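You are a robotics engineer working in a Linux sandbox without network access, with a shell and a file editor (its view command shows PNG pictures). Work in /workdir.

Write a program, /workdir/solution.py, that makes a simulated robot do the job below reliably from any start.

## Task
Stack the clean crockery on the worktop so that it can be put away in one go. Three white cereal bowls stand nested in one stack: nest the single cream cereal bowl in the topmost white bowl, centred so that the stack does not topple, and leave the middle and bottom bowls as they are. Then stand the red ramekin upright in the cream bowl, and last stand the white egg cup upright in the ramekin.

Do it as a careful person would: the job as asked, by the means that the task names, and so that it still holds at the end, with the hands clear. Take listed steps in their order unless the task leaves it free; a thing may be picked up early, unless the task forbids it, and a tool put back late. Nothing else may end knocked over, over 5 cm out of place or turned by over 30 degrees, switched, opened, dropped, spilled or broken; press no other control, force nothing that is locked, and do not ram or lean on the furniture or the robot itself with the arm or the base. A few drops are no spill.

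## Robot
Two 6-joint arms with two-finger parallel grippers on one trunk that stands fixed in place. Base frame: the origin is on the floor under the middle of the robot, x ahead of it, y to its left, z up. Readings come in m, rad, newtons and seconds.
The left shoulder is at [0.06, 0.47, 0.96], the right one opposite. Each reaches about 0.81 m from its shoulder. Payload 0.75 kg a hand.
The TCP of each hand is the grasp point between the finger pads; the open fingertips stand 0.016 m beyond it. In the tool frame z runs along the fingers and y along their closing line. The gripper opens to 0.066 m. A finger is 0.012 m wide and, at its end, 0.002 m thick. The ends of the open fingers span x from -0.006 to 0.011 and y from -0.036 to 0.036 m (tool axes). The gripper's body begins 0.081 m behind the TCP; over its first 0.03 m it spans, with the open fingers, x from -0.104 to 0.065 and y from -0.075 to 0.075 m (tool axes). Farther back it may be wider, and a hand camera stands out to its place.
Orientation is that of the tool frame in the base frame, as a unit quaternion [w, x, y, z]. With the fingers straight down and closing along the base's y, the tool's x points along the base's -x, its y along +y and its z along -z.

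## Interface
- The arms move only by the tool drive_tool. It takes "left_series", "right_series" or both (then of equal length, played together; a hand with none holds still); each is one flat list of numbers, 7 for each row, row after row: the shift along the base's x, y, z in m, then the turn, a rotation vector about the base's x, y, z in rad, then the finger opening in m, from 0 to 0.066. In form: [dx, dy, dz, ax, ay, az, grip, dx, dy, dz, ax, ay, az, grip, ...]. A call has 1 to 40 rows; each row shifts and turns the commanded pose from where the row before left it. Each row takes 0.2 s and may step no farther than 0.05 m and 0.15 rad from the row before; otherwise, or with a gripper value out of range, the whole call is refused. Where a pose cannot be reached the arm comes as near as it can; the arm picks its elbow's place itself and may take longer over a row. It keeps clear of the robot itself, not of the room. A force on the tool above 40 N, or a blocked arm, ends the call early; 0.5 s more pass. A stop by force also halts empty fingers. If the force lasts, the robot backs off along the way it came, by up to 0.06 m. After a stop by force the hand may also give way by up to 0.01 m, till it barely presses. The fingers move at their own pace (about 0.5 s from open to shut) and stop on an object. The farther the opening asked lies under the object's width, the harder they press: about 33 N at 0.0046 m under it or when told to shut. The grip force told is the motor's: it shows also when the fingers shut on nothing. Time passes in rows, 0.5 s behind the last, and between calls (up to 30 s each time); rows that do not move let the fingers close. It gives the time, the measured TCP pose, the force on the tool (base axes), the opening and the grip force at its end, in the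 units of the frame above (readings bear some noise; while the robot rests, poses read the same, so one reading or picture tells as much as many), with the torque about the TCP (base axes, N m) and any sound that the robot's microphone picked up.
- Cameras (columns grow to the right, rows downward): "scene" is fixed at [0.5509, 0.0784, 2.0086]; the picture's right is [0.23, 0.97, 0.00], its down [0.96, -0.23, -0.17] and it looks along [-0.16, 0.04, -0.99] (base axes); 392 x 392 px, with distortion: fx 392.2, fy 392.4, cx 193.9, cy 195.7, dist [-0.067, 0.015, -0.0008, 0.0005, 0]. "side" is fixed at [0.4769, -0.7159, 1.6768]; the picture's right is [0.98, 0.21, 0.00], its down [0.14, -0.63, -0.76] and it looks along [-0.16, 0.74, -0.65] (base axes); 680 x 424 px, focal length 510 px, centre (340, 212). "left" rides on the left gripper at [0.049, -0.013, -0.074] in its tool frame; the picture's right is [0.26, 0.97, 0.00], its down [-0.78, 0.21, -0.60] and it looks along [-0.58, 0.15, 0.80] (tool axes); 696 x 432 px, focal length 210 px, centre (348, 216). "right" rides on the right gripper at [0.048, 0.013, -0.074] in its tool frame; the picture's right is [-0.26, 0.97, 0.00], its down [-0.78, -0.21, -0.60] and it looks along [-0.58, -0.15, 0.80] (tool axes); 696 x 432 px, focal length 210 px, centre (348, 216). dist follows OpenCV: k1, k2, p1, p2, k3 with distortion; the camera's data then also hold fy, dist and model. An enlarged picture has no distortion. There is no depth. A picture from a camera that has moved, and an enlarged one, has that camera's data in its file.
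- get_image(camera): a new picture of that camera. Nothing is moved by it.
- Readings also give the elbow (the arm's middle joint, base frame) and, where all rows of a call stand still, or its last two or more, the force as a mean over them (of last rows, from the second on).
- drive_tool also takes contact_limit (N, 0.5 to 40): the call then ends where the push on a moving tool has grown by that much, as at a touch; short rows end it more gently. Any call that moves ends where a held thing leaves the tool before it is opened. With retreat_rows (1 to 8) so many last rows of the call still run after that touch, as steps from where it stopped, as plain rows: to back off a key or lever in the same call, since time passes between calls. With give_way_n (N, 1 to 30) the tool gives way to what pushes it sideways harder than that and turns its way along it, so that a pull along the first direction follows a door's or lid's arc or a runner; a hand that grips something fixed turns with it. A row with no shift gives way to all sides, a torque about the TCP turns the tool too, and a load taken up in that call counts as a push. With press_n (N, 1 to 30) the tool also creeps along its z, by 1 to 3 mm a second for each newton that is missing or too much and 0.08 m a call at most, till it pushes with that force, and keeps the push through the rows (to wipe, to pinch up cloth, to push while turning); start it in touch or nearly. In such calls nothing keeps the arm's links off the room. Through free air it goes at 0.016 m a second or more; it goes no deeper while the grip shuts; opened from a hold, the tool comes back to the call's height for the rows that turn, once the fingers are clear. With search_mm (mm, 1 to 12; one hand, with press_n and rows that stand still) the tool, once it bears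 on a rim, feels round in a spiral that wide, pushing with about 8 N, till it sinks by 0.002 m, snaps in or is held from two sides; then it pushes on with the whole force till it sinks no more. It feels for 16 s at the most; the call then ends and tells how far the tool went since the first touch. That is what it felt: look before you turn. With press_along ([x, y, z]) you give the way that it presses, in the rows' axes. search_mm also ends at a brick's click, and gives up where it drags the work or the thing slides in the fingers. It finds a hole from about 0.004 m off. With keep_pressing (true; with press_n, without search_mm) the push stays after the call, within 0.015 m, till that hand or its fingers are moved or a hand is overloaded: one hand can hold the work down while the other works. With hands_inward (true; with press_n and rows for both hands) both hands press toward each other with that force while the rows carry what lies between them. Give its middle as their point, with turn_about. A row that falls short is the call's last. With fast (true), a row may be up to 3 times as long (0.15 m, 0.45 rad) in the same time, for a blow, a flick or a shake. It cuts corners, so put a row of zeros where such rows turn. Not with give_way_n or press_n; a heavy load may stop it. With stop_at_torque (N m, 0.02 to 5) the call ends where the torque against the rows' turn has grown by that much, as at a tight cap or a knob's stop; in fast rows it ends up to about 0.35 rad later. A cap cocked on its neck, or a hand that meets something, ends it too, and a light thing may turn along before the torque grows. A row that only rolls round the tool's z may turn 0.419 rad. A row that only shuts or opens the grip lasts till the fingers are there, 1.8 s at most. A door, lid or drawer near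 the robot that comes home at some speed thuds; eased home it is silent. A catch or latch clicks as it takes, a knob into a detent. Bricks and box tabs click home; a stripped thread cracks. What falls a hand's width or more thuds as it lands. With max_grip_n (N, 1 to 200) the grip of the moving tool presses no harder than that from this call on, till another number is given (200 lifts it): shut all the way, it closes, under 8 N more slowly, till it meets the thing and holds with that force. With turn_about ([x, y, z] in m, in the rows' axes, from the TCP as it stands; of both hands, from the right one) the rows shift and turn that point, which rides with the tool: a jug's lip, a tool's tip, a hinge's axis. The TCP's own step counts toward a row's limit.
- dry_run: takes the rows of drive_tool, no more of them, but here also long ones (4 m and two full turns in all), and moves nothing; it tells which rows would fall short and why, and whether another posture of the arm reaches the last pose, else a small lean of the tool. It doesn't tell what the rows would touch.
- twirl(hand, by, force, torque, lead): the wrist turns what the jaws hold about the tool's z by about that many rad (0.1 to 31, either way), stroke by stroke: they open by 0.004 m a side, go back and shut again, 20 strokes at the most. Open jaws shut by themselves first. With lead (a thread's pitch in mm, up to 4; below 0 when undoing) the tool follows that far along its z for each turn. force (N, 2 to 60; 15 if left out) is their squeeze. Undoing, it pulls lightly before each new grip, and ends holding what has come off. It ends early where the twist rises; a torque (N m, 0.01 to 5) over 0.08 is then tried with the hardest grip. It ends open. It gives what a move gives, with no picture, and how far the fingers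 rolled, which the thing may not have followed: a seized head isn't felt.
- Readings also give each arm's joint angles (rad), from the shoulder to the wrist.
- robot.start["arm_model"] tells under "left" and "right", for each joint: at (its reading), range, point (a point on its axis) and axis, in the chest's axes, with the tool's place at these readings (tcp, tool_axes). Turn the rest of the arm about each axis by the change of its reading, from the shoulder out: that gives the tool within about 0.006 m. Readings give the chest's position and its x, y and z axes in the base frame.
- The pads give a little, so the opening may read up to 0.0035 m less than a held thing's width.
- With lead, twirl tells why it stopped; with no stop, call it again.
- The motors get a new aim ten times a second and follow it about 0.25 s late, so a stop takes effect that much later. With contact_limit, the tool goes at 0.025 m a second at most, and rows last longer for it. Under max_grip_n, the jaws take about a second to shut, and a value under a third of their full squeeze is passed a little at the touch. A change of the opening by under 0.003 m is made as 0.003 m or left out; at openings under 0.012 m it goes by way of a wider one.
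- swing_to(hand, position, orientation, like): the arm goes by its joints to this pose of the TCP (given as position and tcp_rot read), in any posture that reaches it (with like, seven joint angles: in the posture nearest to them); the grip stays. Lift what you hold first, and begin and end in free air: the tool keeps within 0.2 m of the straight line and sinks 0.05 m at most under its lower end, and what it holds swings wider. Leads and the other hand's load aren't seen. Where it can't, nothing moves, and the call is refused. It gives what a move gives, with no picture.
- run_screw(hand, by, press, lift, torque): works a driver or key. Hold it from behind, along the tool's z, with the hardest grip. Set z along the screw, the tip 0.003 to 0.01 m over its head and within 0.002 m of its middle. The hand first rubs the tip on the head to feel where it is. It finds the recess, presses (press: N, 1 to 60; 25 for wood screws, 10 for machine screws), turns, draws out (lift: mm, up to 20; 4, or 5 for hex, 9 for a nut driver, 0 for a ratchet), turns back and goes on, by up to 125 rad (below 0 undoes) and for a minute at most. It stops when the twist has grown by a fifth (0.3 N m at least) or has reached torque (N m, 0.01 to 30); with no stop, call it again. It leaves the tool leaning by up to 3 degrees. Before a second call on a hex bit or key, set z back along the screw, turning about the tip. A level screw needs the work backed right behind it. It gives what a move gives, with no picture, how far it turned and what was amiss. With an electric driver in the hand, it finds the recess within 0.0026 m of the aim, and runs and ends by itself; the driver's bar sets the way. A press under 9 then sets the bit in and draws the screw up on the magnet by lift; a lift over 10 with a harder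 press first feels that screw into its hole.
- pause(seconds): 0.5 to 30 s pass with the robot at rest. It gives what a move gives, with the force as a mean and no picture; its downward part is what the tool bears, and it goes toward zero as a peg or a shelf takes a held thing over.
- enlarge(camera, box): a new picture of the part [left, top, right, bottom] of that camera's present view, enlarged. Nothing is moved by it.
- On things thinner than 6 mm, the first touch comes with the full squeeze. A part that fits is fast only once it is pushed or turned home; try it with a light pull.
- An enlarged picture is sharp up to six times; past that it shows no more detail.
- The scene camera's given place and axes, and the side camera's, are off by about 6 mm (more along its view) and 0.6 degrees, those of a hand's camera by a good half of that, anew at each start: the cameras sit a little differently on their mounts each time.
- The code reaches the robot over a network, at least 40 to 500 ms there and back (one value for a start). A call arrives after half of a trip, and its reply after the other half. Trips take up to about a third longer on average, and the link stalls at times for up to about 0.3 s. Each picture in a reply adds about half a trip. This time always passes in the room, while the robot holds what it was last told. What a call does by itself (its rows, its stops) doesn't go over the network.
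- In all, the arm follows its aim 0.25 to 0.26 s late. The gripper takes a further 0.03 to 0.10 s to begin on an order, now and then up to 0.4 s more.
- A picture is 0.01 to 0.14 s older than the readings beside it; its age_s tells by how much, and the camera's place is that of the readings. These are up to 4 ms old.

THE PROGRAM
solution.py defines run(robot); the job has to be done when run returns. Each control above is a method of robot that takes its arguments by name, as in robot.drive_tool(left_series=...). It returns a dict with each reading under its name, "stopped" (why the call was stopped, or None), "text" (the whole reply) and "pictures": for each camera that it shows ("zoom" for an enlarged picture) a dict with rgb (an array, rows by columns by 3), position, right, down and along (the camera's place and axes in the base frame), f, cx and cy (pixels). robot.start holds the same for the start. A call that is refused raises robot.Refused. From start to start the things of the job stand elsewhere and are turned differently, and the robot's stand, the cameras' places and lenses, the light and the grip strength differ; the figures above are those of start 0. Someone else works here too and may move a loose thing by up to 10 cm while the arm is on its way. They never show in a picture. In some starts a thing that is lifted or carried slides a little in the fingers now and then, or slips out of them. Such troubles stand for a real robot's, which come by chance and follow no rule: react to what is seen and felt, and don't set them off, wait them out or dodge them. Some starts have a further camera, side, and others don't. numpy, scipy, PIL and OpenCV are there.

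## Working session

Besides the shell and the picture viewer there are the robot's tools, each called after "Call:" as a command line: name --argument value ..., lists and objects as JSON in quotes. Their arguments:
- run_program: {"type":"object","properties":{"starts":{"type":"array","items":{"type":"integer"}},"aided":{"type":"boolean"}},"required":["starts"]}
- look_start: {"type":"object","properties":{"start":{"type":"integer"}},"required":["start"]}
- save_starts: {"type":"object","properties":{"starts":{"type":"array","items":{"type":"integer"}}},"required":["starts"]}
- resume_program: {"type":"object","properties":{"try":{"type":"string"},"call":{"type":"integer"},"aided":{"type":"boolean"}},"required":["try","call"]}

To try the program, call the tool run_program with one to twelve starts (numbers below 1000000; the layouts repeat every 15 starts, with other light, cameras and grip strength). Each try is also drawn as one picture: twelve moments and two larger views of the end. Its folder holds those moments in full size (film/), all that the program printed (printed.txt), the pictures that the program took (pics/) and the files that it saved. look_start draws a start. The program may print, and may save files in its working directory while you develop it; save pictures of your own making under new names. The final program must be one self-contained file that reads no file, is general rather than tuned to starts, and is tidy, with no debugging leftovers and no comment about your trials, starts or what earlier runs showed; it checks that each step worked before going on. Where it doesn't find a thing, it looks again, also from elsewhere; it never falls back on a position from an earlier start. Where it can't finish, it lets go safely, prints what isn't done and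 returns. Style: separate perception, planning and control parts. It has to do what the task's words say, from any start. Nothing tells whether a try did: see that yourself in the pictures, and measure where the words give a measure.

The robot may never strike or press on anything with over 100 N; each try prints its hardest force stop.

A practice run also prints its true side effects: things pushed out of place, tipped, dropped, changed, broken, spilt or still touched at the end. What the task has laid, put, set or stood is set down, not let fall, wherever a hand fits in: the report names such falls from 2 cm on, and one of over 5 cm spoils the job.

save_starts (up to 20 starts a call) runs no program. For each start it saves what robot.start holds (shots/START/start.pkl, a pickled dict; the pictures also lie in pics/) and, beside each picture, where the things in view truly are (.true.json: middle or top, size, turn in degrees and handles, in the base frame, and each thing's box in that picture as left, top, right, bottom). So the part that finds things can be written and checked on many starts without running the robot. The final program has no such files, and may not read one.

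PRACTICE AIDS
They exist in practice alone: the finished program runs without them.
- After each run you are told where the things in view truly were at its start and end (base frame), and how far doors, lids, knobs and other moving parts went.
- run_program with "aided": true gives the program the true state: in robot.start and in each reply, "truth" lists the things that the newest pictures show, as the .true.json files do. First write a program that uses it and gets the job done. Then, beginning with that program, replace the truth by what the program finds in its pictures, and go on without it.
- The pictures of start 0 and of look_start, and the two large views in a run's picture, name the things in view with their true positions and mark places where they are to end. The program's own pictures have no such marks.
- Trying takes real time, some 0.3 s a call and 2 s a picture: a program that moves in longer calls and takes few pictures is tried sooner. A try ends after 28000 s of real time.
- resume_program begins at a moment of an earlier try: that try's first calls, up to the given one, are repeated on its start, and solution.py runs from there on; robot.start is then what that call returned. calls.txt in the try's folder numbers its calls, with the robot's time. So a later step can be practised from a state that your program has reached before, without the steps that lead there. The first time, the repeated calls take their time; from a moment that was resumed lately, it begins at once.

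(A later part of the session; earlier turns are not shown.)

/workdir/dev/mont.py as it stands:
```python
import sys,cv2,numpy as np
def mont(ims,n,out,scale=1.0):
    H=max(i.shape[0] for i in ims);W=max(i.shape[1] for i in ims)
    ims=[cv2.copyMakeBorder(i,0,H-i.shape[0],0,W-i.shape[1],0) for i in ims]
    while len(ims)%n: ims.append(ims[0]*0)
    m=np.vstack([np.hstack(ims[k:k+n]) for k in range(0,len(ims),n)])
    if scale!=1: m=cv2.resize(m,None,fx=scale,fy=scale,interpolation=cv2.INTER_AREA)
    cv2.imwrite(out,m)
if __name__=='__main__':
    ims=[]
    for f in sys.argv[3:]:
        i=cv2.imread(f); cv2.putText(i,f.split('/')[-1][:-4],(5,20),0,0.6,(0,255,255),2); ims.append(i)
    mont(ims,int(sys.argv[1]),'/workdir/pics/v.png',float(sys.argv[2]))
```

```bash
cd /workdir && awk '/t18 PICK/,/#32 /' runs/017_start6/dev.txt | sed 's/fits [0-9]* //; s/twist.*TRUE/TRUE/; s/twist.*//; s/gap .* F/F/' | cut -c1-170 | head -34
```

```text
>> t18 PICK ramekin right cost 7.0 depth 22 skew 40 RELAY
   #6 t21 r rows 7 want [ 15.7 -17.5 -37.6] miss [-0.5 -0.9 -3.5]  [ 390.  -449.5  991.3] F [ 1. -0.  9.]  
   #7 t22 r rows 3 want [0.5 0.9 3.5] miss [-0.2 -0.3  0.2]  [ 390.3 -448.9  995. ] F [12. -3.  2.]  
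P3 locate False ramek 0.16/228 offset [-9.8 12.7 -6.5] change [0. 0. 0.] TRUE [ 386. -334.  933.] tilt 0
>> Setback: the ramekin is no longer before the fingers
   #9 t26 r rows 10 want [ 0.6 -2.3 39.9] miss [1.2 0.  0.1]  [ 392.  -450.8 1035.1] F [  3.   2. -10.]  
   #10 t29 r rows 15 want [-105.5  -89.3  134.3] miss [ 5.5 -4.   2.3]  [ 292.  -544.1 1171.7] F [ -9.   1. -14.]  
P4 survey missing [] {'cream': [488.0, 1.0, 0], 'ramek': [373.0, -331.0, 0], 'egg c': [476.0, -387.0, 0]} ['TRUE [498.  -7. 944.] tilt 0', 'TRUE [ 386. -334.  933.] tilt 
>> lay ramekin yaw 180
   #12 t39 r rows 16 want [ 110.8  160.1 -127.9] miss [-6.1  0.4 -1. ]  [ 396.7 -383.6 1042.8] F [ 1. -2.  8.]  
P5 locate True ramek 0.77/153 offset [-11.7   8.6  -6.9] change [-1.8 -4.1 -0.4] 
>> t39 PICK ramekin right cost 7.2 depth 18 skew 40 RELAY
   #14 t42 r rows 7 want [  8.3   3.8 -43.5] miss [-0.3  1.6 -1.3]  [ 404.3 -378.3  997.8] F [ 2. -2.  8.]  
P6 locate True ramek 0.81/212 offset [-14.5   8.2  -4.8] change [-2.8 -0.4  2.1] 
   #16 t43 r rows 3 want [ 3.5 -1.1 -0.8] miss [-0.1 -0.2 -0.9]  [ 407.3 -379.6  996.1] F [-12.  -2.  -5.]  
P7 locate True ramek 0.82/212 offset [-14.3   7.7  -4.5] change [ 0.2 -0.4  0.2] 
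   #18 t46 r rows 10 want [ -0.9   3.1 -39.3] miss [-0.5  0.5  0.6]  [ 405.4 -376.2  957.5] F [ 1. -2.  8.]  
P8 locate True ramek 0.83/224 offset [-14.7   8.9  -4. ] change [-0.4  1.1  0.6] 
   #20 t48 r rows 3 d [0. 0. 0.] [0. 0. 0.] g0 -> [ 405.9 -375.5  958. ] F [ 1. -1.  8.]  
P9 grip True ramek 0.53/180 centre [ 370.2 -330.9  933.7] tilt 1.8 slid [ 1.7  0.8 -0.8] [-2.  -0.5  0.1] depth 16.2 TRUE [ 383. -334.  935.] tilt 2
   #22 t52 r rows 10 want [ 0.  0. 40.] miss [ 0.  -0.4 -3.8]  [ 405.5 -375.9  994.1] F [  2.   1. -13.]  
P10 grip True ramek 0.82/187 centre [ 370.6 -330.4  969.7] tilt 3.5 slid [-0.5  0.3  0.3] [ 1.9 -2.8 -1.1] depth 16.3 TRUE [ 385. -335.  969.] tilt 3
   #24 t61 r rows 38 want [-9.2 76.7 -4.6] miss [-1.6  8.5  5.4]  [ 394.3 -290.6  995.1] F [-1.  2.  7.]  
   #25 t62 r rows 4 want [ 1.6 -8.5 -5.4] miss [-0.2  1.2 -2.7]  [ 395.7 -297.9  987. ] F [0. 3. 5.]  
P11 grip True ramek 0.91/184 centre [ 402.6 -331.   979.3] tilt 83.9 slid [-0.8  0.1  0.6] [-0.1 -2.4  1. ] depth 16.3 TRUE [ 423. -337.  986.] tilt 86
   #27 t64 r rows 7 want [ -0.1  -0.2 -15.3] miss [-1.6  1.9 -1.1]  [ 394.1 -297.2  971. ] F [ 4. -1.  4.]  
P12 grip True ramek 0.90/183 centre [ 401.3 -330.1  964.7] tilt 86.1 slid [-0.1  0.   0.2] [ 0.1 -0.2  0.1] depth 16.2 TRUE [ 422. -335.  973.] tilt 88
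   #29 t66 r rows 7 want [  1.5  -1.1 -15.4] miss [-1.2  0.9 -0.6]  [ 394.4 -298.2  955.6] F [1. 1. 5.]  
   #30 t69 r rows 3 d [0. 0. 0.] [0. 0. 0.] g15 -> [ 394.8 -298.2  955.8] F [-0.  2.  2.]  
   #31 t71 r rows 10 want [-39.9   2.   -1.6] miss [2.4 0.9 3.3]  [ 357.3 -295.3  957.5] F [10. 10. -3.]  ['heard:crash']
P13 locate False ramek 0.15/208 offset [-14.7   8.9  -4. ] change [0. 0. 0.] TRUE [ 495. -326.  933.] tilt 0
   #33 t74 r rows 3 d [0. 0. 0.] [0. 0. 0.] g66 -> [ 356.7 -296.1  957. ] F [-0. -2.  1.]  
>> Setback: the ramekin doesn't stand where it was put
   #34 t82 r rows 36 want [ -70.2 -244.   212.4] miss [ -0.7 -13.4  -1.5]  [ 285.8 -553.5 1167.9] F [ 2.  1. -5.]  
```

Call:
run_program --starts '[56,57,60,61,62,64,65,66,67,68,69,71]' --aided true

```text
start 56: the program ran to its end; ended at 205 s after 100 calls; force stops 0; side effects: none; picture: runs/018_start56/film.png
truly, at the start (base frame, m): cereal bowl middle [0.594, 0.227, 0.944], turned -173.0 degrees; cereal bowl top [0.529, -0.03, 0.967], turned -90.0 degrees; ramekin middle [0.427, -0.175, 0.933], turned -169.0 degrees; bowl top [0.594, 0.227, 0.918], turned -173.0 degrees; egg cup middle [0.559, -0.254, 0.941], turned -90.0 degrees; ramekin top [0.427, -0.175, 0.918], turned -169.0 degrees; right hotplate lid middle [0.617, 0.625, 0.904], turned to -0.0 degrees (shut 0.0, open 88.0)
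truly, at the end (base frame, m): cereal bowl middle [0.527, -0.028, 1.018], turned 164.0 degrees; cereal bowl top [0.529, -0.03, 0.967], turned -90.0 degrees; ramekin middle [0.527, -0.028, 1.022], turned -177.0 degrees; bowl top [0.527, -0.028, 0.992], turned 164.0 degrees; egg cup middle [0.526, -0.027, 1.038], turned -72.0 degrees; ramekin top [0.528, -0.028, 1.007], turned -177.0 degrees; right hotplate lid middle [0.617, 0.625, 0.904], turned to -0.0 degrees (shut 0.0, open 88.0)
truly, parts that move: right hotplate lid turns from 0 (shut) to 88 (open) degrees: -0 at the start, -0 to -0 on the way, -0 at the end; right unit top drawer slides from 0 (shut) to 420 (open) mm: 0 at the start, 0 to 0 on the way, 0 at the end; salt mill head turns from 0 (shut) to 360 (open) degrees: 0 at the start, 0 to 0 on the way, 0 at the end
t19 PICK cream bowl left cost 5.3 depth 18 skew -30
t83 PICK ramekin right cost 10.6 depth 18 skew 30
t149 PICK egg cup right cost 4.0 depth 18 skew -45
Done: all is stacked.
end t205 calls 101 pictures 42 cpu 56

start 57: the program ran to its end; ended at 207 s after 96 calls; force stops 0; side effects: none; picture: runs/018_start57/film.png
truly, at the start (base frame, m): cereal bowl middle [0.41, 0.232, 0.944], turned 54.0 degrees; cereal bowl top [0.39, -0.015, 0.967], turned -90.0 degrees; ramekin middle [0.326, -0.232, 0.933], turned 171.0 degrees; bowl top [0.41, 0.232, 0.918], turned 54.0 degrees; egg cup middle [0.549, -0.18, 0.941], turned 103.0 degrees; ramekin top [0.326, -0.232, 0.918], turned 171.0 degrees; right hotplate lid middle [0.567, 0.725, 0.904], turned to -0.0 degrees (shut 0.0, open 88.0)
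truly, at the end (base frame, m): cereal bowl middle [0.388, -0.013, 1.018], turned -18.0 degrees; cereal bowl top [0.39, -0.015, 0.967], turned -90.0 degrees; ramekin middle [0.389, -0.013, 1.022], turned -159.0 degrees; bowl top [0.388, -0.013, 0.992], turned -18.0 degrees; egg cup middle [0.387, -0.009, 1.038], turned 122.0 degrees; ramekin top [0.389, -0.012, 1.007], turned -159.0 degrees; right hotplate lid middle [0.567, 0.725, 0.904], turned to -0.0 degrees (shut 0.0, open 88.0)
truly, parts that move: right hotplate lid turns from 0 (shut) to 88 (open) degrees: -0 at the start, -0 to -0 on the way, -0 at the end; right unit top drawer slides from 0 (shut) to 420 (open) mm: 0 at the start, 0 to 0 on the way, 0 at the end
t15 PICK cream bowl left cost 1.8 depth 18 skew -10
t86 PICK ramekin right cost 5.0 depth 22 skew 10
t145 PICK egg cup right cost 1.6 depth 20 skew -35
Done: all is stacked.
end t207 calls 97 pictures 43 cpu 44

start 60: the program ran to its end; ended at 248 s after 108 calls; force stops 0; side effects: none; picture: runs/018_start60/film.png
truly, at the start (base frame, m): cereal bowl middle [0.433, 0.213, 0.944], turned -107.0 degrees; cereal bowl top [0.39, 0.02, 0.967], turned -90.0 degrees; ramekin middle [0.35, -0.132, 0.933], turned -156.0 degrees; bowl top [0.433, 0.213, 0.918], turned -107.0 degrees; egg cup middle [0.585, -0.216, 0.941], turned 155.0 degrees; ramekin top [0.35, -0.132, 0.918], turned -156.0 degrees; right hotplate lid middle [0.567, 0.575, 0.904], turned to -0.0 degrees (shut 0.0, open 88.0)
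truly, at the end (base frame, m): cereal bowl middle [0.391, 0.023, 1.018], turned -137.0 degrees; cereal bowl top [0.39, 0.02, 0.967], turned -90.0 degrees; ramekin middle [0.391, 0.023, 1.022], turned -129.0 degrees; bowl top [0.391, 0.023, 0.992], turned -137.0 degrees; egg cup middle [0.389, 0.023, 1.038], turned -174.0 degrees; ramekin top [0.391, 0.022, 1.007], turned -129.0 degrees; right hotplate lid middle [0.567, 0.575, 0.904], turned to -0.0 degrees (shut 0.0, open 88.0)
truly, parts that move: right hotplate lid turns from 0 (shut) to 88 (open) degrees: -0 at the start, -0 to -0 on the way, -0 at the end; salt mill head turns from 0 (shut) to 360 (open) degrees: 0 at the start, 0 to 0 on the way, 0 at the end
t16 PICK cream bowl left cost 1.4 depth 18 skew -0
Setback: the cream bowl is no longer before the fingers
t38 PICK cream bowl left cost 1.4 depth 18 skew -0
t111 PICK ramekin right cost 6.6 depth 18 skew 20
t182 PICK egg cup right cost 2.1 depth 19 skew -40
Done: all is stacked.
end t248 calls 109 pictures 46 cpu 55

start 61: the program ran to its end; ended at 209 s after 111 calls; force stops 0; side effects: none; picture: runs/018_start61/film.png
truly, at the start (base frame, m): cereal bowl middle [0.456, 0.029, 0.944], turned -73.0 degrees; cereal bowl top [0.39, -0.164, 0.967], turned -90.0 degrees; ramekin middle [0.335, -0.385, 0.933], turned 156.0 degrees; bowl top [0.456, 0.029, 0.918], turned -73.0 degrees; egg cup middle [0.528, -0.273, 0.941], turned -173.0 degrees; ramekin top [0.335, -0.385, 0.918], turned 156.0 degrees; cereal bowl middle [0.39, -0.164, 0.993], turned -90.0 degrees; cereal bowl middle [0.39, -0.164, 0.969], turned -90.0 degrees; cereal bowl middle [0.39, -0.164, 0.944], turned -90.0 degrees; right hotplate lid middle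 [0.567, 0.525, 0.904], turned to -0.0 degrees (shut 0.0, open 88.0)
truly, at the end (base frame, m): cereal bowl middle [0.391, -0.165, 1.018], turned -45.0 degrees; cereal bowl top [0.39, -0.164, 0.967], turned -90.0 degrees; ramekin middle [0.391, -0.165, 1.022], turned -165.0 degrees; bowl top [0.391, -0.165, 0.992], turned -45.0 degrees; egg cup middle [0.387, -0.165, 1.038], turned -148.0 degrees; ramekin top [0.391, -0.165, 1.007], turned -165.0 degrees; right hotplate lid middle [0.567, 0.525, 0.904], turned to -0.0 degrees (shut 0.0, open 88.0); cereal bowl middle [0.39, -0.164, 0.993], turned -90.0 degrees; cereal bowl middle [0.39, -0.164, 0.969], turned -90.0 degrees
truly, parts that move: right hotplate lid turns from 0 (shut) to 88 (open) degrees: -0 at the start, -0 to -0 on the way, -0 at the end; right unit top drawer slides from 0 (shut) to 420 (open) mm: 0 at the start, 0 to 0 on the way, 0 at the end; salt mill head turns from 0 (shut) to 360 (open) degrees: 0 at the start, 0 to 0 on the way, 0 at the end
t21 PICK cream bowl right cost 3.6 depth 18 skew 10
t84 PICK ramekin right cost 1.4 depth 22 skew 0
Setback: the ramekin is no longer before the fingers
t102 PICK ramekin right cost 1.4 depth 22 skew -0
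t156 PICK egg cup right cost 1.7 depth 21 skew -25
Done: all is stacked.
end t209 calls 112 pictures 47 cpu 52

start 62: the program ran to its end; ended at 277 s after 123 calls; force stops 0; side effects: none; picture: runs/018_start62/film.png
truly, at the start (base frame, m): cereal bowl middle [0.469, 0.066, 0.944], turned -102.0 degrees; cereal bowl top [0.44, -0.19, 0.967], turned -90.0 degrees; ramekin middle [0.478, -0.34, 0.933], turned 101.0 degrees; bowl top [0.469, 0.066, 0.918], turned -102.0 degrees; egg cup middle [0.622, -0.258, 0.941], turned 96.0 degrees; ramekin top [0.478, -0.34, 0.918], turned 101.0 degrees; cereal bowl middle [0.44, -0.19, 0.993], turned -90.0 degrees; cereal bowl middle [0.44, -0.19, 0.969], turned -90.0 degrees; cereal bowl middle [0.44, -0.19, 0.944], turned -90.0 degrees; right hotplate lid middle [0.617, 0.575, 0.904], turned to -0.0 degrees (shut 0.0, open 88.0)
truly, at the end (base frame, m): cereal bowl middle [0.439, -0.191, 1.018], turned -81.0 degrees; cereal bowl top [0.44, -0.19, 0.967], turned -90.0 degrees; ramekin middle [0.439, -0.191, 1.022], turned 24.0 degrees; bowl top [0.439, -0.191, 0.992], turned -81.0 degrees; egg cup middle [0.441, -0.189, 1.038], turned 95.0 degrees; ramekin top [0.439, -0.191, 1.007], turned 24.0 degrees; cereal bowl middle [0.44, -0.19, 0.993], turned -90.0 degrees; right hotplate lid middle [0.617, 0.575, 0.904], turned to -0.0 degrees (shut 0.0, open 88.0); cereal bowl middle [0.44, -0.19, 0.969], turned -90.0 degrees; cereal bowl middle [0.44, -0.19, 0.944], turned -90.0 degrees
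truly, parts that move: right hotplate lid turns from 0 (shut) to 88 (open) degrees: -0 at the start, -0 to -0 on the way, -0 at the end; right unit top drawer slides from 0 (shut) to 420 (open) mm: 0 at the start, 0 to 0 on the way, 0 at the end; salt mill head turns from 0 (shut) to 360 (open) degrees: 0 at the start, 0 to 0 on the way, 0 at the end
t22 PICK cream bowl left cost 0.4 depth 21 skew -0 RELAY
t71 PICK cream bowl right cost 2.0 depth 18 skew -10
t142 PICK ramekin right cost 2.8 depth 22 skew -0
t209 PICK egg cup right cost 1.8 depth 19 skew -40
Done: all is stacked.
end t276 calls 124 pictures 52 cpu 51

start 64: the program ran to its end; ended at 330 s after 149 calls; force stops 0; side effects: none; picture: runs/018_start64/film.png
truly, at the start (base frame, m): cereal bowl middle [0.38, 0.169, 0.944], turned -85.0 degrees; cereal bowl top [0.349, -0.08, 0.967], turned -90.0 degrees; ramekin middle [0.319, -0.333, 0.933], turned 136.0 degrees; bowl top [0.38, 0.169, 0.918], turned -85.0 degrees; egg cup middle [0.517, -0.269, 0.941], turned 171.0 degrees; ramekin top [0.319, -0.333, 0.918], turned 136.0 degrees; cereal bowl middle [0.349, -0.08, 0.993], turned -90.0 degrees; cereal bowl middle [0.349, -0.08, 0.969], turned -90.0 degrees; cereal bowl middle [0.349, -0.08, 0.944], turned -90.0 degrees; right hotplate lid middle [0.567, 0.575, 0.904], turned to -0.0 degrees (shut 0.0, open 88.0)
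truly, at the end (base frame, m): cereal bowl middle [0.347, -0.077, 1.018], turned 147.0 degrees; cereal bowl top [0.349, -0.08, 0.967], turned -90.0 degrees; ramekin middle [0.348, -0.077, 1.022], turned -116.0 degrees; bowl top [0.347, -0.077, 0.992], turned 147.0 degrees; egg cup middle [0.342, -0.078, 1.038], turned -149.0 degrees; ramekin top [0.348, -0.077, 1.007], turned -116.0 degrees; right hotplate lid middle [0.567, 0.575, 0.904], turned to -0.0 degrees (shut 0.0, open 88.0)
truly, parts that move: right hotplate lid turns from 0 (shut) to 88 (open) degrees: -0 at the start, -0 to -0 on the way, -0 at the end
t17 PICK cream bowl left cost 2.3 depth 18 skew -10
Setback: left arm: stopped in row 14 (left hand): the held thing left the tool; the commanded pose is now the
t55 PICK cream bowl left cost 2.3 depth 18 skew -10
Setback: the cream bowl is no longer before the fingers
t78 PICK cream bowl left cost 2.2 depth 18 skew -0
t99 slid [-0.2 -0.1  5.1] [ 0.5 -2.3  0.2] depth 12.4
Setback: the cream bowl has slid down the fingers
t136 PICK cream bowl left cost 2.2 depth 18 skew -10
t160 slid [-0.7 -0.4  4.9] [ 4.3 -1.6  0.5] depth 13.6
t207 PICK ramekin right cost 1.3 depth 26 skew 0
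t275 PICK egg cup right cost 1.3 depth 20 skew -35
Done: all is stacked.
end t330 calls 150 pictures 65 cpu 61

start 65: the program ran to its end; ended at 219 s after 98 calls; force stops 0; side effects: none; picture: runs/018_start65/film.png
truly, at the start (base frame, m): cereal bowl middle [0.472, 0.166, 0.944], turned 4.0 degrees; cereal bowl top [0.423, -0.03, 0.967], turned -90.0 degrees; ramekin middle [0.349, -0.268, 0.933], turned 63.0 degrees; bowl top [0.472, 0.166, 0.918], turned 4.0 degrees; egg cup middle [0.606, -0.161, 0.941], turned 97.0 degrees; ramekin top [0.349, -0.268, 0.918], turned 63.0 degrees; right hotplate lid middle [0.567, 0.625, 0.904], turned to -0.0 degrees (shut 0.0, open 88.0)
truly, at the end (base frame, m): cereal bowl middle [0.423, -0.029, 1.018], turned -34.0 degrees; cereal bowl top [0.423, -0.03, 0.967], turned -90.0 degrees; ramekin middle [0.423, -0.029, 1.022], turned 82.0 degrees; bowl top [0.423, -0.029, 0.992], turned -34.0 degrees; egg cup middle [0.425, -0.027, 1.038], turned 117.0 degrees; ramekin top [0.423, -0.029, 1.007], turned 82.0 degrees; right hotplate lid middle [0.567, 0.625, 0.904], turned to -0.0 degrees (shut 0.0, open 88.0)
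truly, parts that move: right hotplate lid turns from 0 (shut) to 88 (open) degrees: -0 at the start, -0 to -0 on the way, -0 at the end; salt mill head turns from 0 (shut) to 360 (open) degrees: 0 at the start, 0 to 0 on the way, 0 at the end
t17 PICK cream bowl left cost 2.4 depth 18 skew -10
t90 PICK ramekin right cost 6.4 depth 18 skew 20
t150 PICK egg cup right cost 2.1 depth 19 skew -40
Done: all is stacked.
end t219 calls 99 pictures 43 cpu 50

start 66: the program ran to its end; ended at 297 s after 140 calls; force stops 1, the hardest at 40 N; side effects: none; picture: runs/018_start66/film.png
truly, at the start (base frame, m): cereal bowl middle [0.498, -0.007, 0.944], turned 139.0 degrees; cereal bowl top [0.44, -0.212, 0.967], turned -90.0 degrees; ramekin middle [0.379, -0.402, 0.933], turned 175.0 degrees; bowl top [0.498, -0.007, 0.918], turned 139.0 degrees; egg cup middle [0.487, -0.392, 0.941], turned -129.0 degrees; ramekin top [0.379, -0.402, 0.918], turned 175.0 degrees; cereal bowl middle [0.44, -0.212, 0.993], turned -90.0 degrees; cereal bowl middle [0.44, -0.212, 0.969], turned -90.0 degrees; cereal bowl middle [0.44, -0.212, 0.944], turned -90.0 degrees; right hotplate lid middle [0.617, 0.575, 0.904], turned to -0.0 degrees (shut 0.0, open 88.0)
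truly, at the end (base frame, m): cereal bowl middle [0.439, -0.212, 1.018], turned -155.0 degrees; cereal bowl top [0.44, -0.212, 0.967], turned -90.0 degrees; ramekin middle [0.439, -0.212, 1.022], turned 104.0 degrees; bowl top [0.439, -0.212, 0.992], turned -155.0 degrees; egg cup middle [0.441, -0.211, 1.038], turned -109.0 degrees; ramekin top [0.439, -0.212, 1.007], turned 104.0 degrees; cereal bowl middle [0.44, -0.212, 0.993], turned -90.0 degrees; cereal bowl middle [0.44, -0.212, 0.969], turned -90.0 degrees; right hotplate lid middle [0.617, 0.575, 0.904], turned to -0.0 degrees (shut 0.0, open 88.0); cereal bowl middle [0.44, -0.212, 0.944], turned -90.0 degrees
truly, parts that move: right hotplate lid turns from 0 (shut) to 88 (open) degrees: -0 at the start, -0 to -0 on the way, -0 at the end; right unit top drawer slides from 0 (shut) to 420 (open) mm: 0 at the start, 0 to 0 on the way, 0 at the end
t18 PICK cream bowl right cost 2.4 depth 18 skew -10
Setback: the cream bowl is no longer before the fingers
t44 PICK cream bowl right cost 4.5 depth 18 skew 10
Setback: right arm: stopped in row 2 (right hand): the force on the tool passed its limit at 40 N (the readin
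t96 PICK cream bowl right cost 1.2 depth 18 skew -0
t168 PICK ramekin right cost 1.6 depth 26 skew 0
t244 PICK egg cup right cost 0.6 depth 22 skew 15
Done: all is stacked.
end t297 calls 141 pictures 57 cpu 42

start 67: the program ran to its end; ended at 229 s after 109 calls; force stops 0; side effects: none; picture: runs/018_start67/film.png
truly, at the start (base frame, m): cereal bowl middle [0.5, 0.261, 0.944], turned -108.0 degrees; cereal bowl top [0.39, 0.027, 0.967], turned -90.0 degrees; ramekin middle [0.333, -0.202, 0.933], turned 47.0 degrees; bowl top [0.5, 0.261, 0.918], turned -108.0 degrees; egg cup middle [0.512, -0.034, 0.941], turned 66.0 degrees; ramekin top [0.333, -0.202, 0.918], turned 47.0 degrees; cereal bowl middle [0.39, 0.027, 0.993], turned -90.0 degrees; cereal bowl middle [0.39, 0.027, 0.969], turned -90.0 degrees; cereal bowl middle [0.39, 0.027, 0.944], turned -90.0 degrees
truly, at the end (base frame, m): cereal bowl middle [0.39, 0.027, 1.018], turned -166.0 degrees; cereal bowl top [0.39, 0.027, 0.967], turned -90.0 degrees; ramekin middle [0.39, 0.027, 1.022], turned 77.0 degrees; bowl top [0.39, 0.027, 0.992], turned -166.0 degrees; egg cup middle [0.392, 0.026, 1.038], turned 74.0 degrees; ramekin top [0.39, 0.027, 1.007], turned 77.0 degrees; right hotplate lid middle [0.567, 0.625, 0.904], turned to -0.0 degrees (shut 0.0, open 88.0)
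truly, parts that move: right hotplate lid turns from 0 (shut) to 88 (open) degrees: -0 at the start, -0 to -0 on the way, -0 at the end; salt mill head turns from 0 (shut) to 360 (open) degrees: 0 at the start, 0 to 0 on the way, 0 at the end
t17 PICK cream bowl left cost 1.4 depth 18 skew 0
Setback: the cream bowl is no longer before the fingers
t35 PICK cream bowl left cost 1.4 depth 18 skew -0
t110 PICK ramekin right cost 6.1 depth 18 skew 20
t133 slid [1.8 0.2 6.6] [-1.4 -1.5  0.1] depth 11.3
t171 PICK egg cup right cost 5.7 depth 19 skew -40
Done: all is stacked.
end t229 calls 110 pictures 47 cpu 62

start 68: the program ran to its end; ended at 255 s after 118 calls; force stops 0; side effects: none; picture: runs/018_start68/film.png
truly, at the start (base frame, m): cereal bowl middle [0.523, 0.262, 0.944], turned 25.0 degrees; cereal bowl top [0.35, 0.07, 0.967], turned -90.0 degrees; ramekin middle [0.323, -0.197, 0.933], turned -52.0 degrees; bowl top [0.523, 0.262, 0.918], turned 25.0 degrees; egg cup middle [0.442, -0.067, 0.941], turned -172.0 degrees; ramekin top [0.323, -0.197, 0.918], turned -52.0 degrees; cereal bowl middle [0.35, 0.07, 0.993], turned -90.0 degrees; cereal bowl middle [0.35, 0.07, 0.969], turned -90.0 degrees; cereal bowl middle [0.35, 0.07, 0.944], turned -90.0 degrees
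truly, at the end (base frame, m): cereal bowl middle [0.35, 0.07, 1.018], turned -6.0 degrees; cereal bowl top [0.35, 0.07, 0.967], turned -90.0 degrees; ramekin middle [0.349, 0.071, 1.022], turned -26.0 degrees; bowl top [0.35, 0.07, 0.992], turned -6.0 degrees; egg cup middle [0.351, 0.071, 1.038], turned -153.0 degrees; ramekin top [0.349, 0.071, 1.007], turned -26.0 degrees; right hotplate lid middle [0.567, 0.725, 0.904], turned to -0.0 degrees (shut 0.0, open 88.0)
truly, parts that move: right hotplate lid turns from 0 (shut) to 88 (open) degrees: -0 at the start, -0 to -0 on the way, -0 at the end; right unit top drawer slides from 0 (shut) to 420 (open) mm: 0 at the start, 0 to 0 on the way, 0 at the end; salt mill head turns from 0 (shut) to 360 (open) degrees: 0 at the start, 0 to 0 on the way, 0 at the end; right unit middle drawer slides from 0 (shut) to 420 (open) mm: 0 at the start, 0 to 0 on the way, 0 at the end
t19 PICK cream bowl left cost 1.4 depth 18 skew -0
t82 PICK ramekin right cost 8.4 depth 18 skew 30
Setback: the ramekin doesn't sit in the hand as it should
t136 PICK ramekin right cost 8.8 depth 18 skew 30
t198 PICK egg cup right cost 3.2 depth 19 skew 40
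Done: all is stacked.
end t255 calls 119 pictures 53 cpu 91

start 69: the program ran to its end; ended at 195 s after 99 calls; force stops 0; side effects: none; picture: runs/018_start69/film.png
truly, at the start (base frame, m): cereal bowl middle [0.412, 0.048, 0.944], turned 115.0 degrees; cereal bowl top [0.39, -0.26, 0.967], turned -90.0 degrees; ramekin middle [0.328, -0.416, 0.933], turned -83.0 degrees; bowl top [0.412, 0.048, 0.918], turned 115.0 degrees; egg cup middle [0.55, -0.329, 0.941], turned 154.0 degrees; ramekin top [0.328, -0.416, 0.918], turned -83.0 degrees; cereal bowl middle [0.39, -0.26, 0.993], turned -90.0 degrees; cereal bowl middle [0.39, -0.26, 0.969], turned -90.0 degrees; cereal bowl middle [0.39, -0.26, 0.944], turned -90.0 degrees; right hotplate lid middle [0.567, 0.525, 0.904], turned to -0.0 degrees (shut 0.0, open 88.0)
truly, at the end (base frame, m): cereal bowl middle [0.39, -0.261, 1.018], turned 97.0 degrees; cereal bowl top [0.39, -0.26, 0.967], turned -90.0 degrees; ramekin middle [0.39, -0.261, 1.022], turned -95.0 degrees; bowl top [0.39, -0.261, 0.992], turned 97.0 degrees; egg cup middle [0.39, -0.261, 1.038], turned 174.0 degrees; ramekin top [0.39, -0.261, 1.007], turned -95.0 degrees; cereal bowl middle [0.39, -0.26, 0.993], turned -90.0 degrees; cereal bowl middle [0.39, -0.26, 0.969], turned -90.0 degrees; cereal bowl middle [0.39, -0.26, 0.944], turned -90.0 degrees; right hotplate lid middle [0.567, 0.525, 0.904], turned to -0.0 degrees (shut 0.0, open 88.0)
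truly, parts that move: right hotplate lid turns from 0 (shut) to 88 (open) degrees: -0 at the start, -0 to -0 on the way, -0 at the end; right unit top drawer slides from 0 (shut) to 420 (open) mm: 0 at the start, 0 to 0 on the way, 0 at the end; salt mill head turns from 0 (shut) to 360 (open) degrees: 0 at the start, 0 to 0 on the way, 0 at the end
t18 PICK cream bowl right cost 1.6 depth 18 skew -0
t81 PICK ramekin right cost 1.5 depth 22 skew -0
t146 PICK egg cup right cost 1.4 depth 22 skew 5
Done: all is stacked.
end t194 calls 100 pictures 44 cpu 31

start 71: the program ran to its end; ended at 354 s after 153 calls; force stops 0; side effects: none; picture: runs/018_start71/film.png
truly, at the start (base frame, m): cereal bowl middle [0.594, 0.227, 0.944], turned -173.0 degrees; cereal bowl top [0.529, -0.03, 0.967], turned -90.0 degrees; ramekin middle [0.427, -0.175, 0.933], turned -169.0 degrees; bowl top [0.594, 0.227, 0.918], turned -173.0 degrees; egg cup middle [0.559, -0.254, 0.941], turned -90.0 degrees; ramekin top [0.427, -0.175, 0.918], turned -169.0 degrees; right hotplate lid middle [0.617, 0.625, 0.904], turned to -0.0 degrees (shut 0.0, open 88.0)
truly, at the end (base frame, m): cereal bowl middle [0.53, -0.03, 1.018], turned 164.0 degrees; cereal bowl top [0.529, -0.03, 0.967], turned -90.0 degrees; ramekin middle [0.531, -0.03, 1.022], turned -168.0 degrees; bowl top [0.53, -0.03, 0.992], turned 164.0 degrees; egg cup middle [0.528, -0.028, 1.038], turned -73.0 degrees; ramekin top [0.532, -0.03, 1.007], turned -168.0 degrees; right hotplate lid middle [0.617, 0.625, 0.904], turned to -0.0 degrees (shut 0.0, open 88.0)
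truly, parts that move: right hotplate lid turns from 0 (shut) to 88 (open) degrees: -0 at the start, -0 to -0 on the way, -0 at the end; right unit top drawer slides from 0 (shut) to 420 (open) mm: 0 at the start, 0 to 0 on the way, 0 at the end; salt mill head turns from 0 (shut) to 360 (open) degrees: 0 at the start, 0 to 0 on the way, 0 at the end
t20 PICK cream bowl left cost 5.4 depth 18 skew -30
t92 PICK ramekin right cost 11.5 depth 18 skew 30
Setback: the ramekin can't be set down as it is held
t155 PICK ramekin right cost 11.7 depth 18 skew 30
Setback: the ramekin can't be set down as it is held
t221 PICK ramekin right cost 13.1 depth 18 skew 30
t297 PICK egg cup right cost 4.0 depth 18 skew -45
t322 slid [-3.4 -0.1  4.2] [-4.4  2.7 -4.4] depth 12.7
Done: all is stacked.
end t354 calls 154 pictures 67 cpu 93
```

```bash
cd /workdir && f(){ sed 's/fits [0-9]* //; s/gap .* F/F/' | cut -c1-190; }; grep -B9 -A1 "passed its limit" runs/018_start66/dev.txt | head -12 | f; echo; grep -B7 -A3 "doesn't sit" runs/018_start68/dev.txt | f; echo; grep -B5 "can't be set" runs/018_start71/dev.txt | f
```

```text
P6 locate True cream 0.99/172 offset [12.3 -0.7 -4.7] change [-0.1 -0.1  0.5] twist [-2.3  0.6 -0.9] 
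   #17 t50 r rows 10 want [  7.7  -3.  -40.4] miss [-2.   0.2 -0.6]  [469.7 -42.  979.4] F [-8. -9. -2.]  
   #18 t52 r rows 3 want [ 2.  -0.2  0.6] miss [-0.1  0.5 -0.2]  [471.6 -41.7 979.8] F [-20. -22.  -8.]  
P7 locate True cream 0.95/200 offset [12.9 -0.2 -3.7] change [0.6 0.4 1. ] twist [-2.3  0.7 -0.8] 
   #20 t54 r rows 3 d [0. 0. 0.] [0. 0. 0.] g0 -> [473.3 -43.3 982.2] F [-21. -22.  -1.]  
P8 grip True cream 0.95/150 centre [553.6 -69.  944.7] tilt 1.4 slid [-1.3  1.1  0.2] [-1.4  0.4 -1.5] depth 16.9 TRUE [543. -69. 945.] tilt 1
   #22 t58 r rows 10 want [ 0.  0. 40.] miss [ -0.9   1.2 -15.5]  [ 473.1  -42.3 1006.4] F [ -0.   1. -11.]  
   #23 t60 r rows 7 want [ 0.9 -1.2 15.5] miss [ 0.2  0.4 -0.7]  [ 474.2  -43.1 1021.2] F [22. 24.  4.]  
P9 grip True cream 0.94/154 centre [554.1 -66.3 981. ] tilt 3.6 slid [-0.1  0.5  0. ] [ 0.9 -0.4 -0.3] depth 16.7 TRUE [543. -67. 981.] tilt 4
   #25 t62 r rows 10 d [ -6.5 -31.4  -7.7] [-2.9 -5.  28.1] g0 -> [ 473.2  -43.5 1020.1] F [-18. -20. -13.] stopped in row 2 (right hand): the force on the tool passed its limit at 40 N (the
>> Setback: right arm: stopped in row 2 (right hand): the force on the tool passed its limit at 40 N (the readings are from after the stop); the commanded pose is now the measured one
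P10 grip True cream 0.94/154 centre [553.  -66.6 979.2] tilt 3.8 slid [0. 0. 0.] [-0.  0.  0.] depth 16.7 TRUE [542. -67. 979.] tilt 4

>> t82 PICK ramekin right cost 8.4 depth 18 skew 30
   #40 t85 r rows 6 want [ -4.2  -1.3 -42.3] miss [-1.2  0.1 -0. ]  [ 341.  -243.5  994.2] F [-0.  0.  7.]  
P18 locate True ramek 0.76/229 offset [ 2.3  2.5 -0.6] change [-2.   0.1  0.4] twist [-0.8  0.  -0.2] 
   #42 t89 r rows 10 want [  1.5   2.3 -40.4] miss [-0.3 -0.5 -1.2]  [ 342.6 -241.9  952.7] F [1. 1. 7.]  
P19 locate True ramek 0.84/260 offset [0.2 2.5 0.7] change [-2.1 -0.   1.3] twist [-0.8 -1.5 -0.2] 
   #44 t90 r rows 3 d [0. 0. 0.] [0. 0. 0.] g0 -> [ 342.4 -242.   952.4] F [-3. -0.  1.]  
P20 grip False ramek 0.43/194 centre [ 325.1 -201.7  933. ] tilt 0.0 slid [0. 0. 0.] [0. 0. 0.] depth 17.9 TRUE [ 319. -200.  935.] tilt 2
>> Setback: the ramekin doesn't sit in the hand as it should
P21 grip False ramek 0.43/194 centre [ 325.1 -201.7  933. ] tilt 0.0 slid [0. 0. 0.] [0. 0. 0.] depth 17.9 TRUE [ 319. -200.  934.] tilt 2
   #47 t97 r rows 4 want [-0.1  0.  30.2] miss [-1.  -0.6 -2.6]  [ 342.1 -242.8  980. ] F [  1.   2. -12.]  
P22 grip False ramek 0.37/190 centre [ 325.1 -201.7  933. ] tilt 0.0 slid [0. 0. 0.] [0. 0. 0.] depth 17.9 TRUE [ 319. -201.  962.] tilt 2

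   #48 t109 r rows 14 want [90.7 14.   6.6] miss [-2.1  2.2  6.3]  [ 482.  -139.7 1001. ] F [-13. -15.  -7.]  
P20 grip True ramek 0.90/210 centre [ 485.9 -174.1  977.3] tilt 3.6 slid [0.4 0.  0.7] [-1.  -2.7  0.6] depth 17.8 TRUE [ 485. -175.  981.] tilt 4
   #50 t115 r rows 24 want [ 10.4 115.  133.7] miss [ 1.1 -1.   0.9]  [ 493.6  -25.8 1135.9] F [-5. -3.  0.]  
P21 grip True ramek 0.82/208 centre [ 538.9  -31.  1117.6] tilt 15.1 slid [-0.1  0.1 -0.2] [ 0.1 -0.2 -0. ] depth 18.0 TRUE [ 535.  -32. 1116.] tilt 15
P21 locate True white 0.00/0 cream 1.00/72 offset [ 2.   2.9 -3.5] change [-0.7 -3.8 -1.5] twist [-2.5 -0.9  0.3] 
>> Setback: the ramekin can't be set down as it is held
--
   #76 t175 r rows 4 want [ 3.5 -0.3 -8.2] miss [ 1.6 -0.4 -0.8]  [ 474.  -132.4  992.7] F [-12. -13.  -5.]  
P32 grip True ramek 0.87/203 centre [ 476.4 -165.6  972.1] tilt 0.2 slid [ 0. -0.  0.] [ 0.1 -0.  -0.1] depth 18.7 TRUE [ 475. -167.  974.] tilt 1
   #78 t181 r rows 23 want [ 22.6 112.6 140.3] miss [ 1.1 -0.6  3.7]  [ 497.7  -20.4 1136.5] F [-4. -3.  0.]  
P33 grip True ramek 0.82/202 centre [ 539.3  -29.2 1116.8] tilt 18.2 slid [-0.2  0.2  0.2] [-0.6 -3.9  0.1] depth 18.6 TRUE [ 536.  -31. 1114.] tilt 18
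P33 locate True white 0.00/0 cream 1.00/73 offset [ 2.3  3.3 -2.9] change [-0.3 -4.2 -2. ] twist [-2.4 -0.9  0.3] 
>> Setback: the ramekin can't be set down as it is held
```

```bash
cd /workdir && python3 dev/mont.py 2 1 runs/018_start68/f019_loc.jpg runs/018_start68/f020_meas.jpg; grep -A12 "t136 PICK" runs/018_start68/dev.txt | grep "^P" | cut -c1-170
```

```text
P27 locate True ramek 0.81/235 fits 1 offset [-1.1  7.4 -0. ] change [-0.8  0.5 -0.1] twist [-1.6 -1.4 -0.3] 
P28 locate True ramek 0.80/243 fits 1 offset [-1.5  7.7  0.3] change [-0.4  0.3  0.3] twist [-1.6 -1.5 -0.3] 
P29 grip True ramek 0.82/195 fits 1 centre [ 319.8 -199.5  933.8] tilt 0.9 slid [ 0.8  0.1 -0.2] [ 0.9 -0.4  0.1] depth 16.2 TRUE [ 319. -200.  934.] tilt 1
P30 grip True ramek 0.83/199 fits 1 centre [ 318.4 -200.3  973. ] tilt 0.8 slid [ 0.  -0.   0.1] [-1.7 -0.   0.9] depth 16.2 TRUE [ 319. -201.  973.] tilt 1
P31 grip True ramek 0.83/198 fits 1 centre [ 439.3 -169.7  973.4] tilt 0.1 slid [ 0. -0. -0.] [ 0. -0. -0.] depth 16.2 TRUE [ 440. -171.  973.] tilt 0
```

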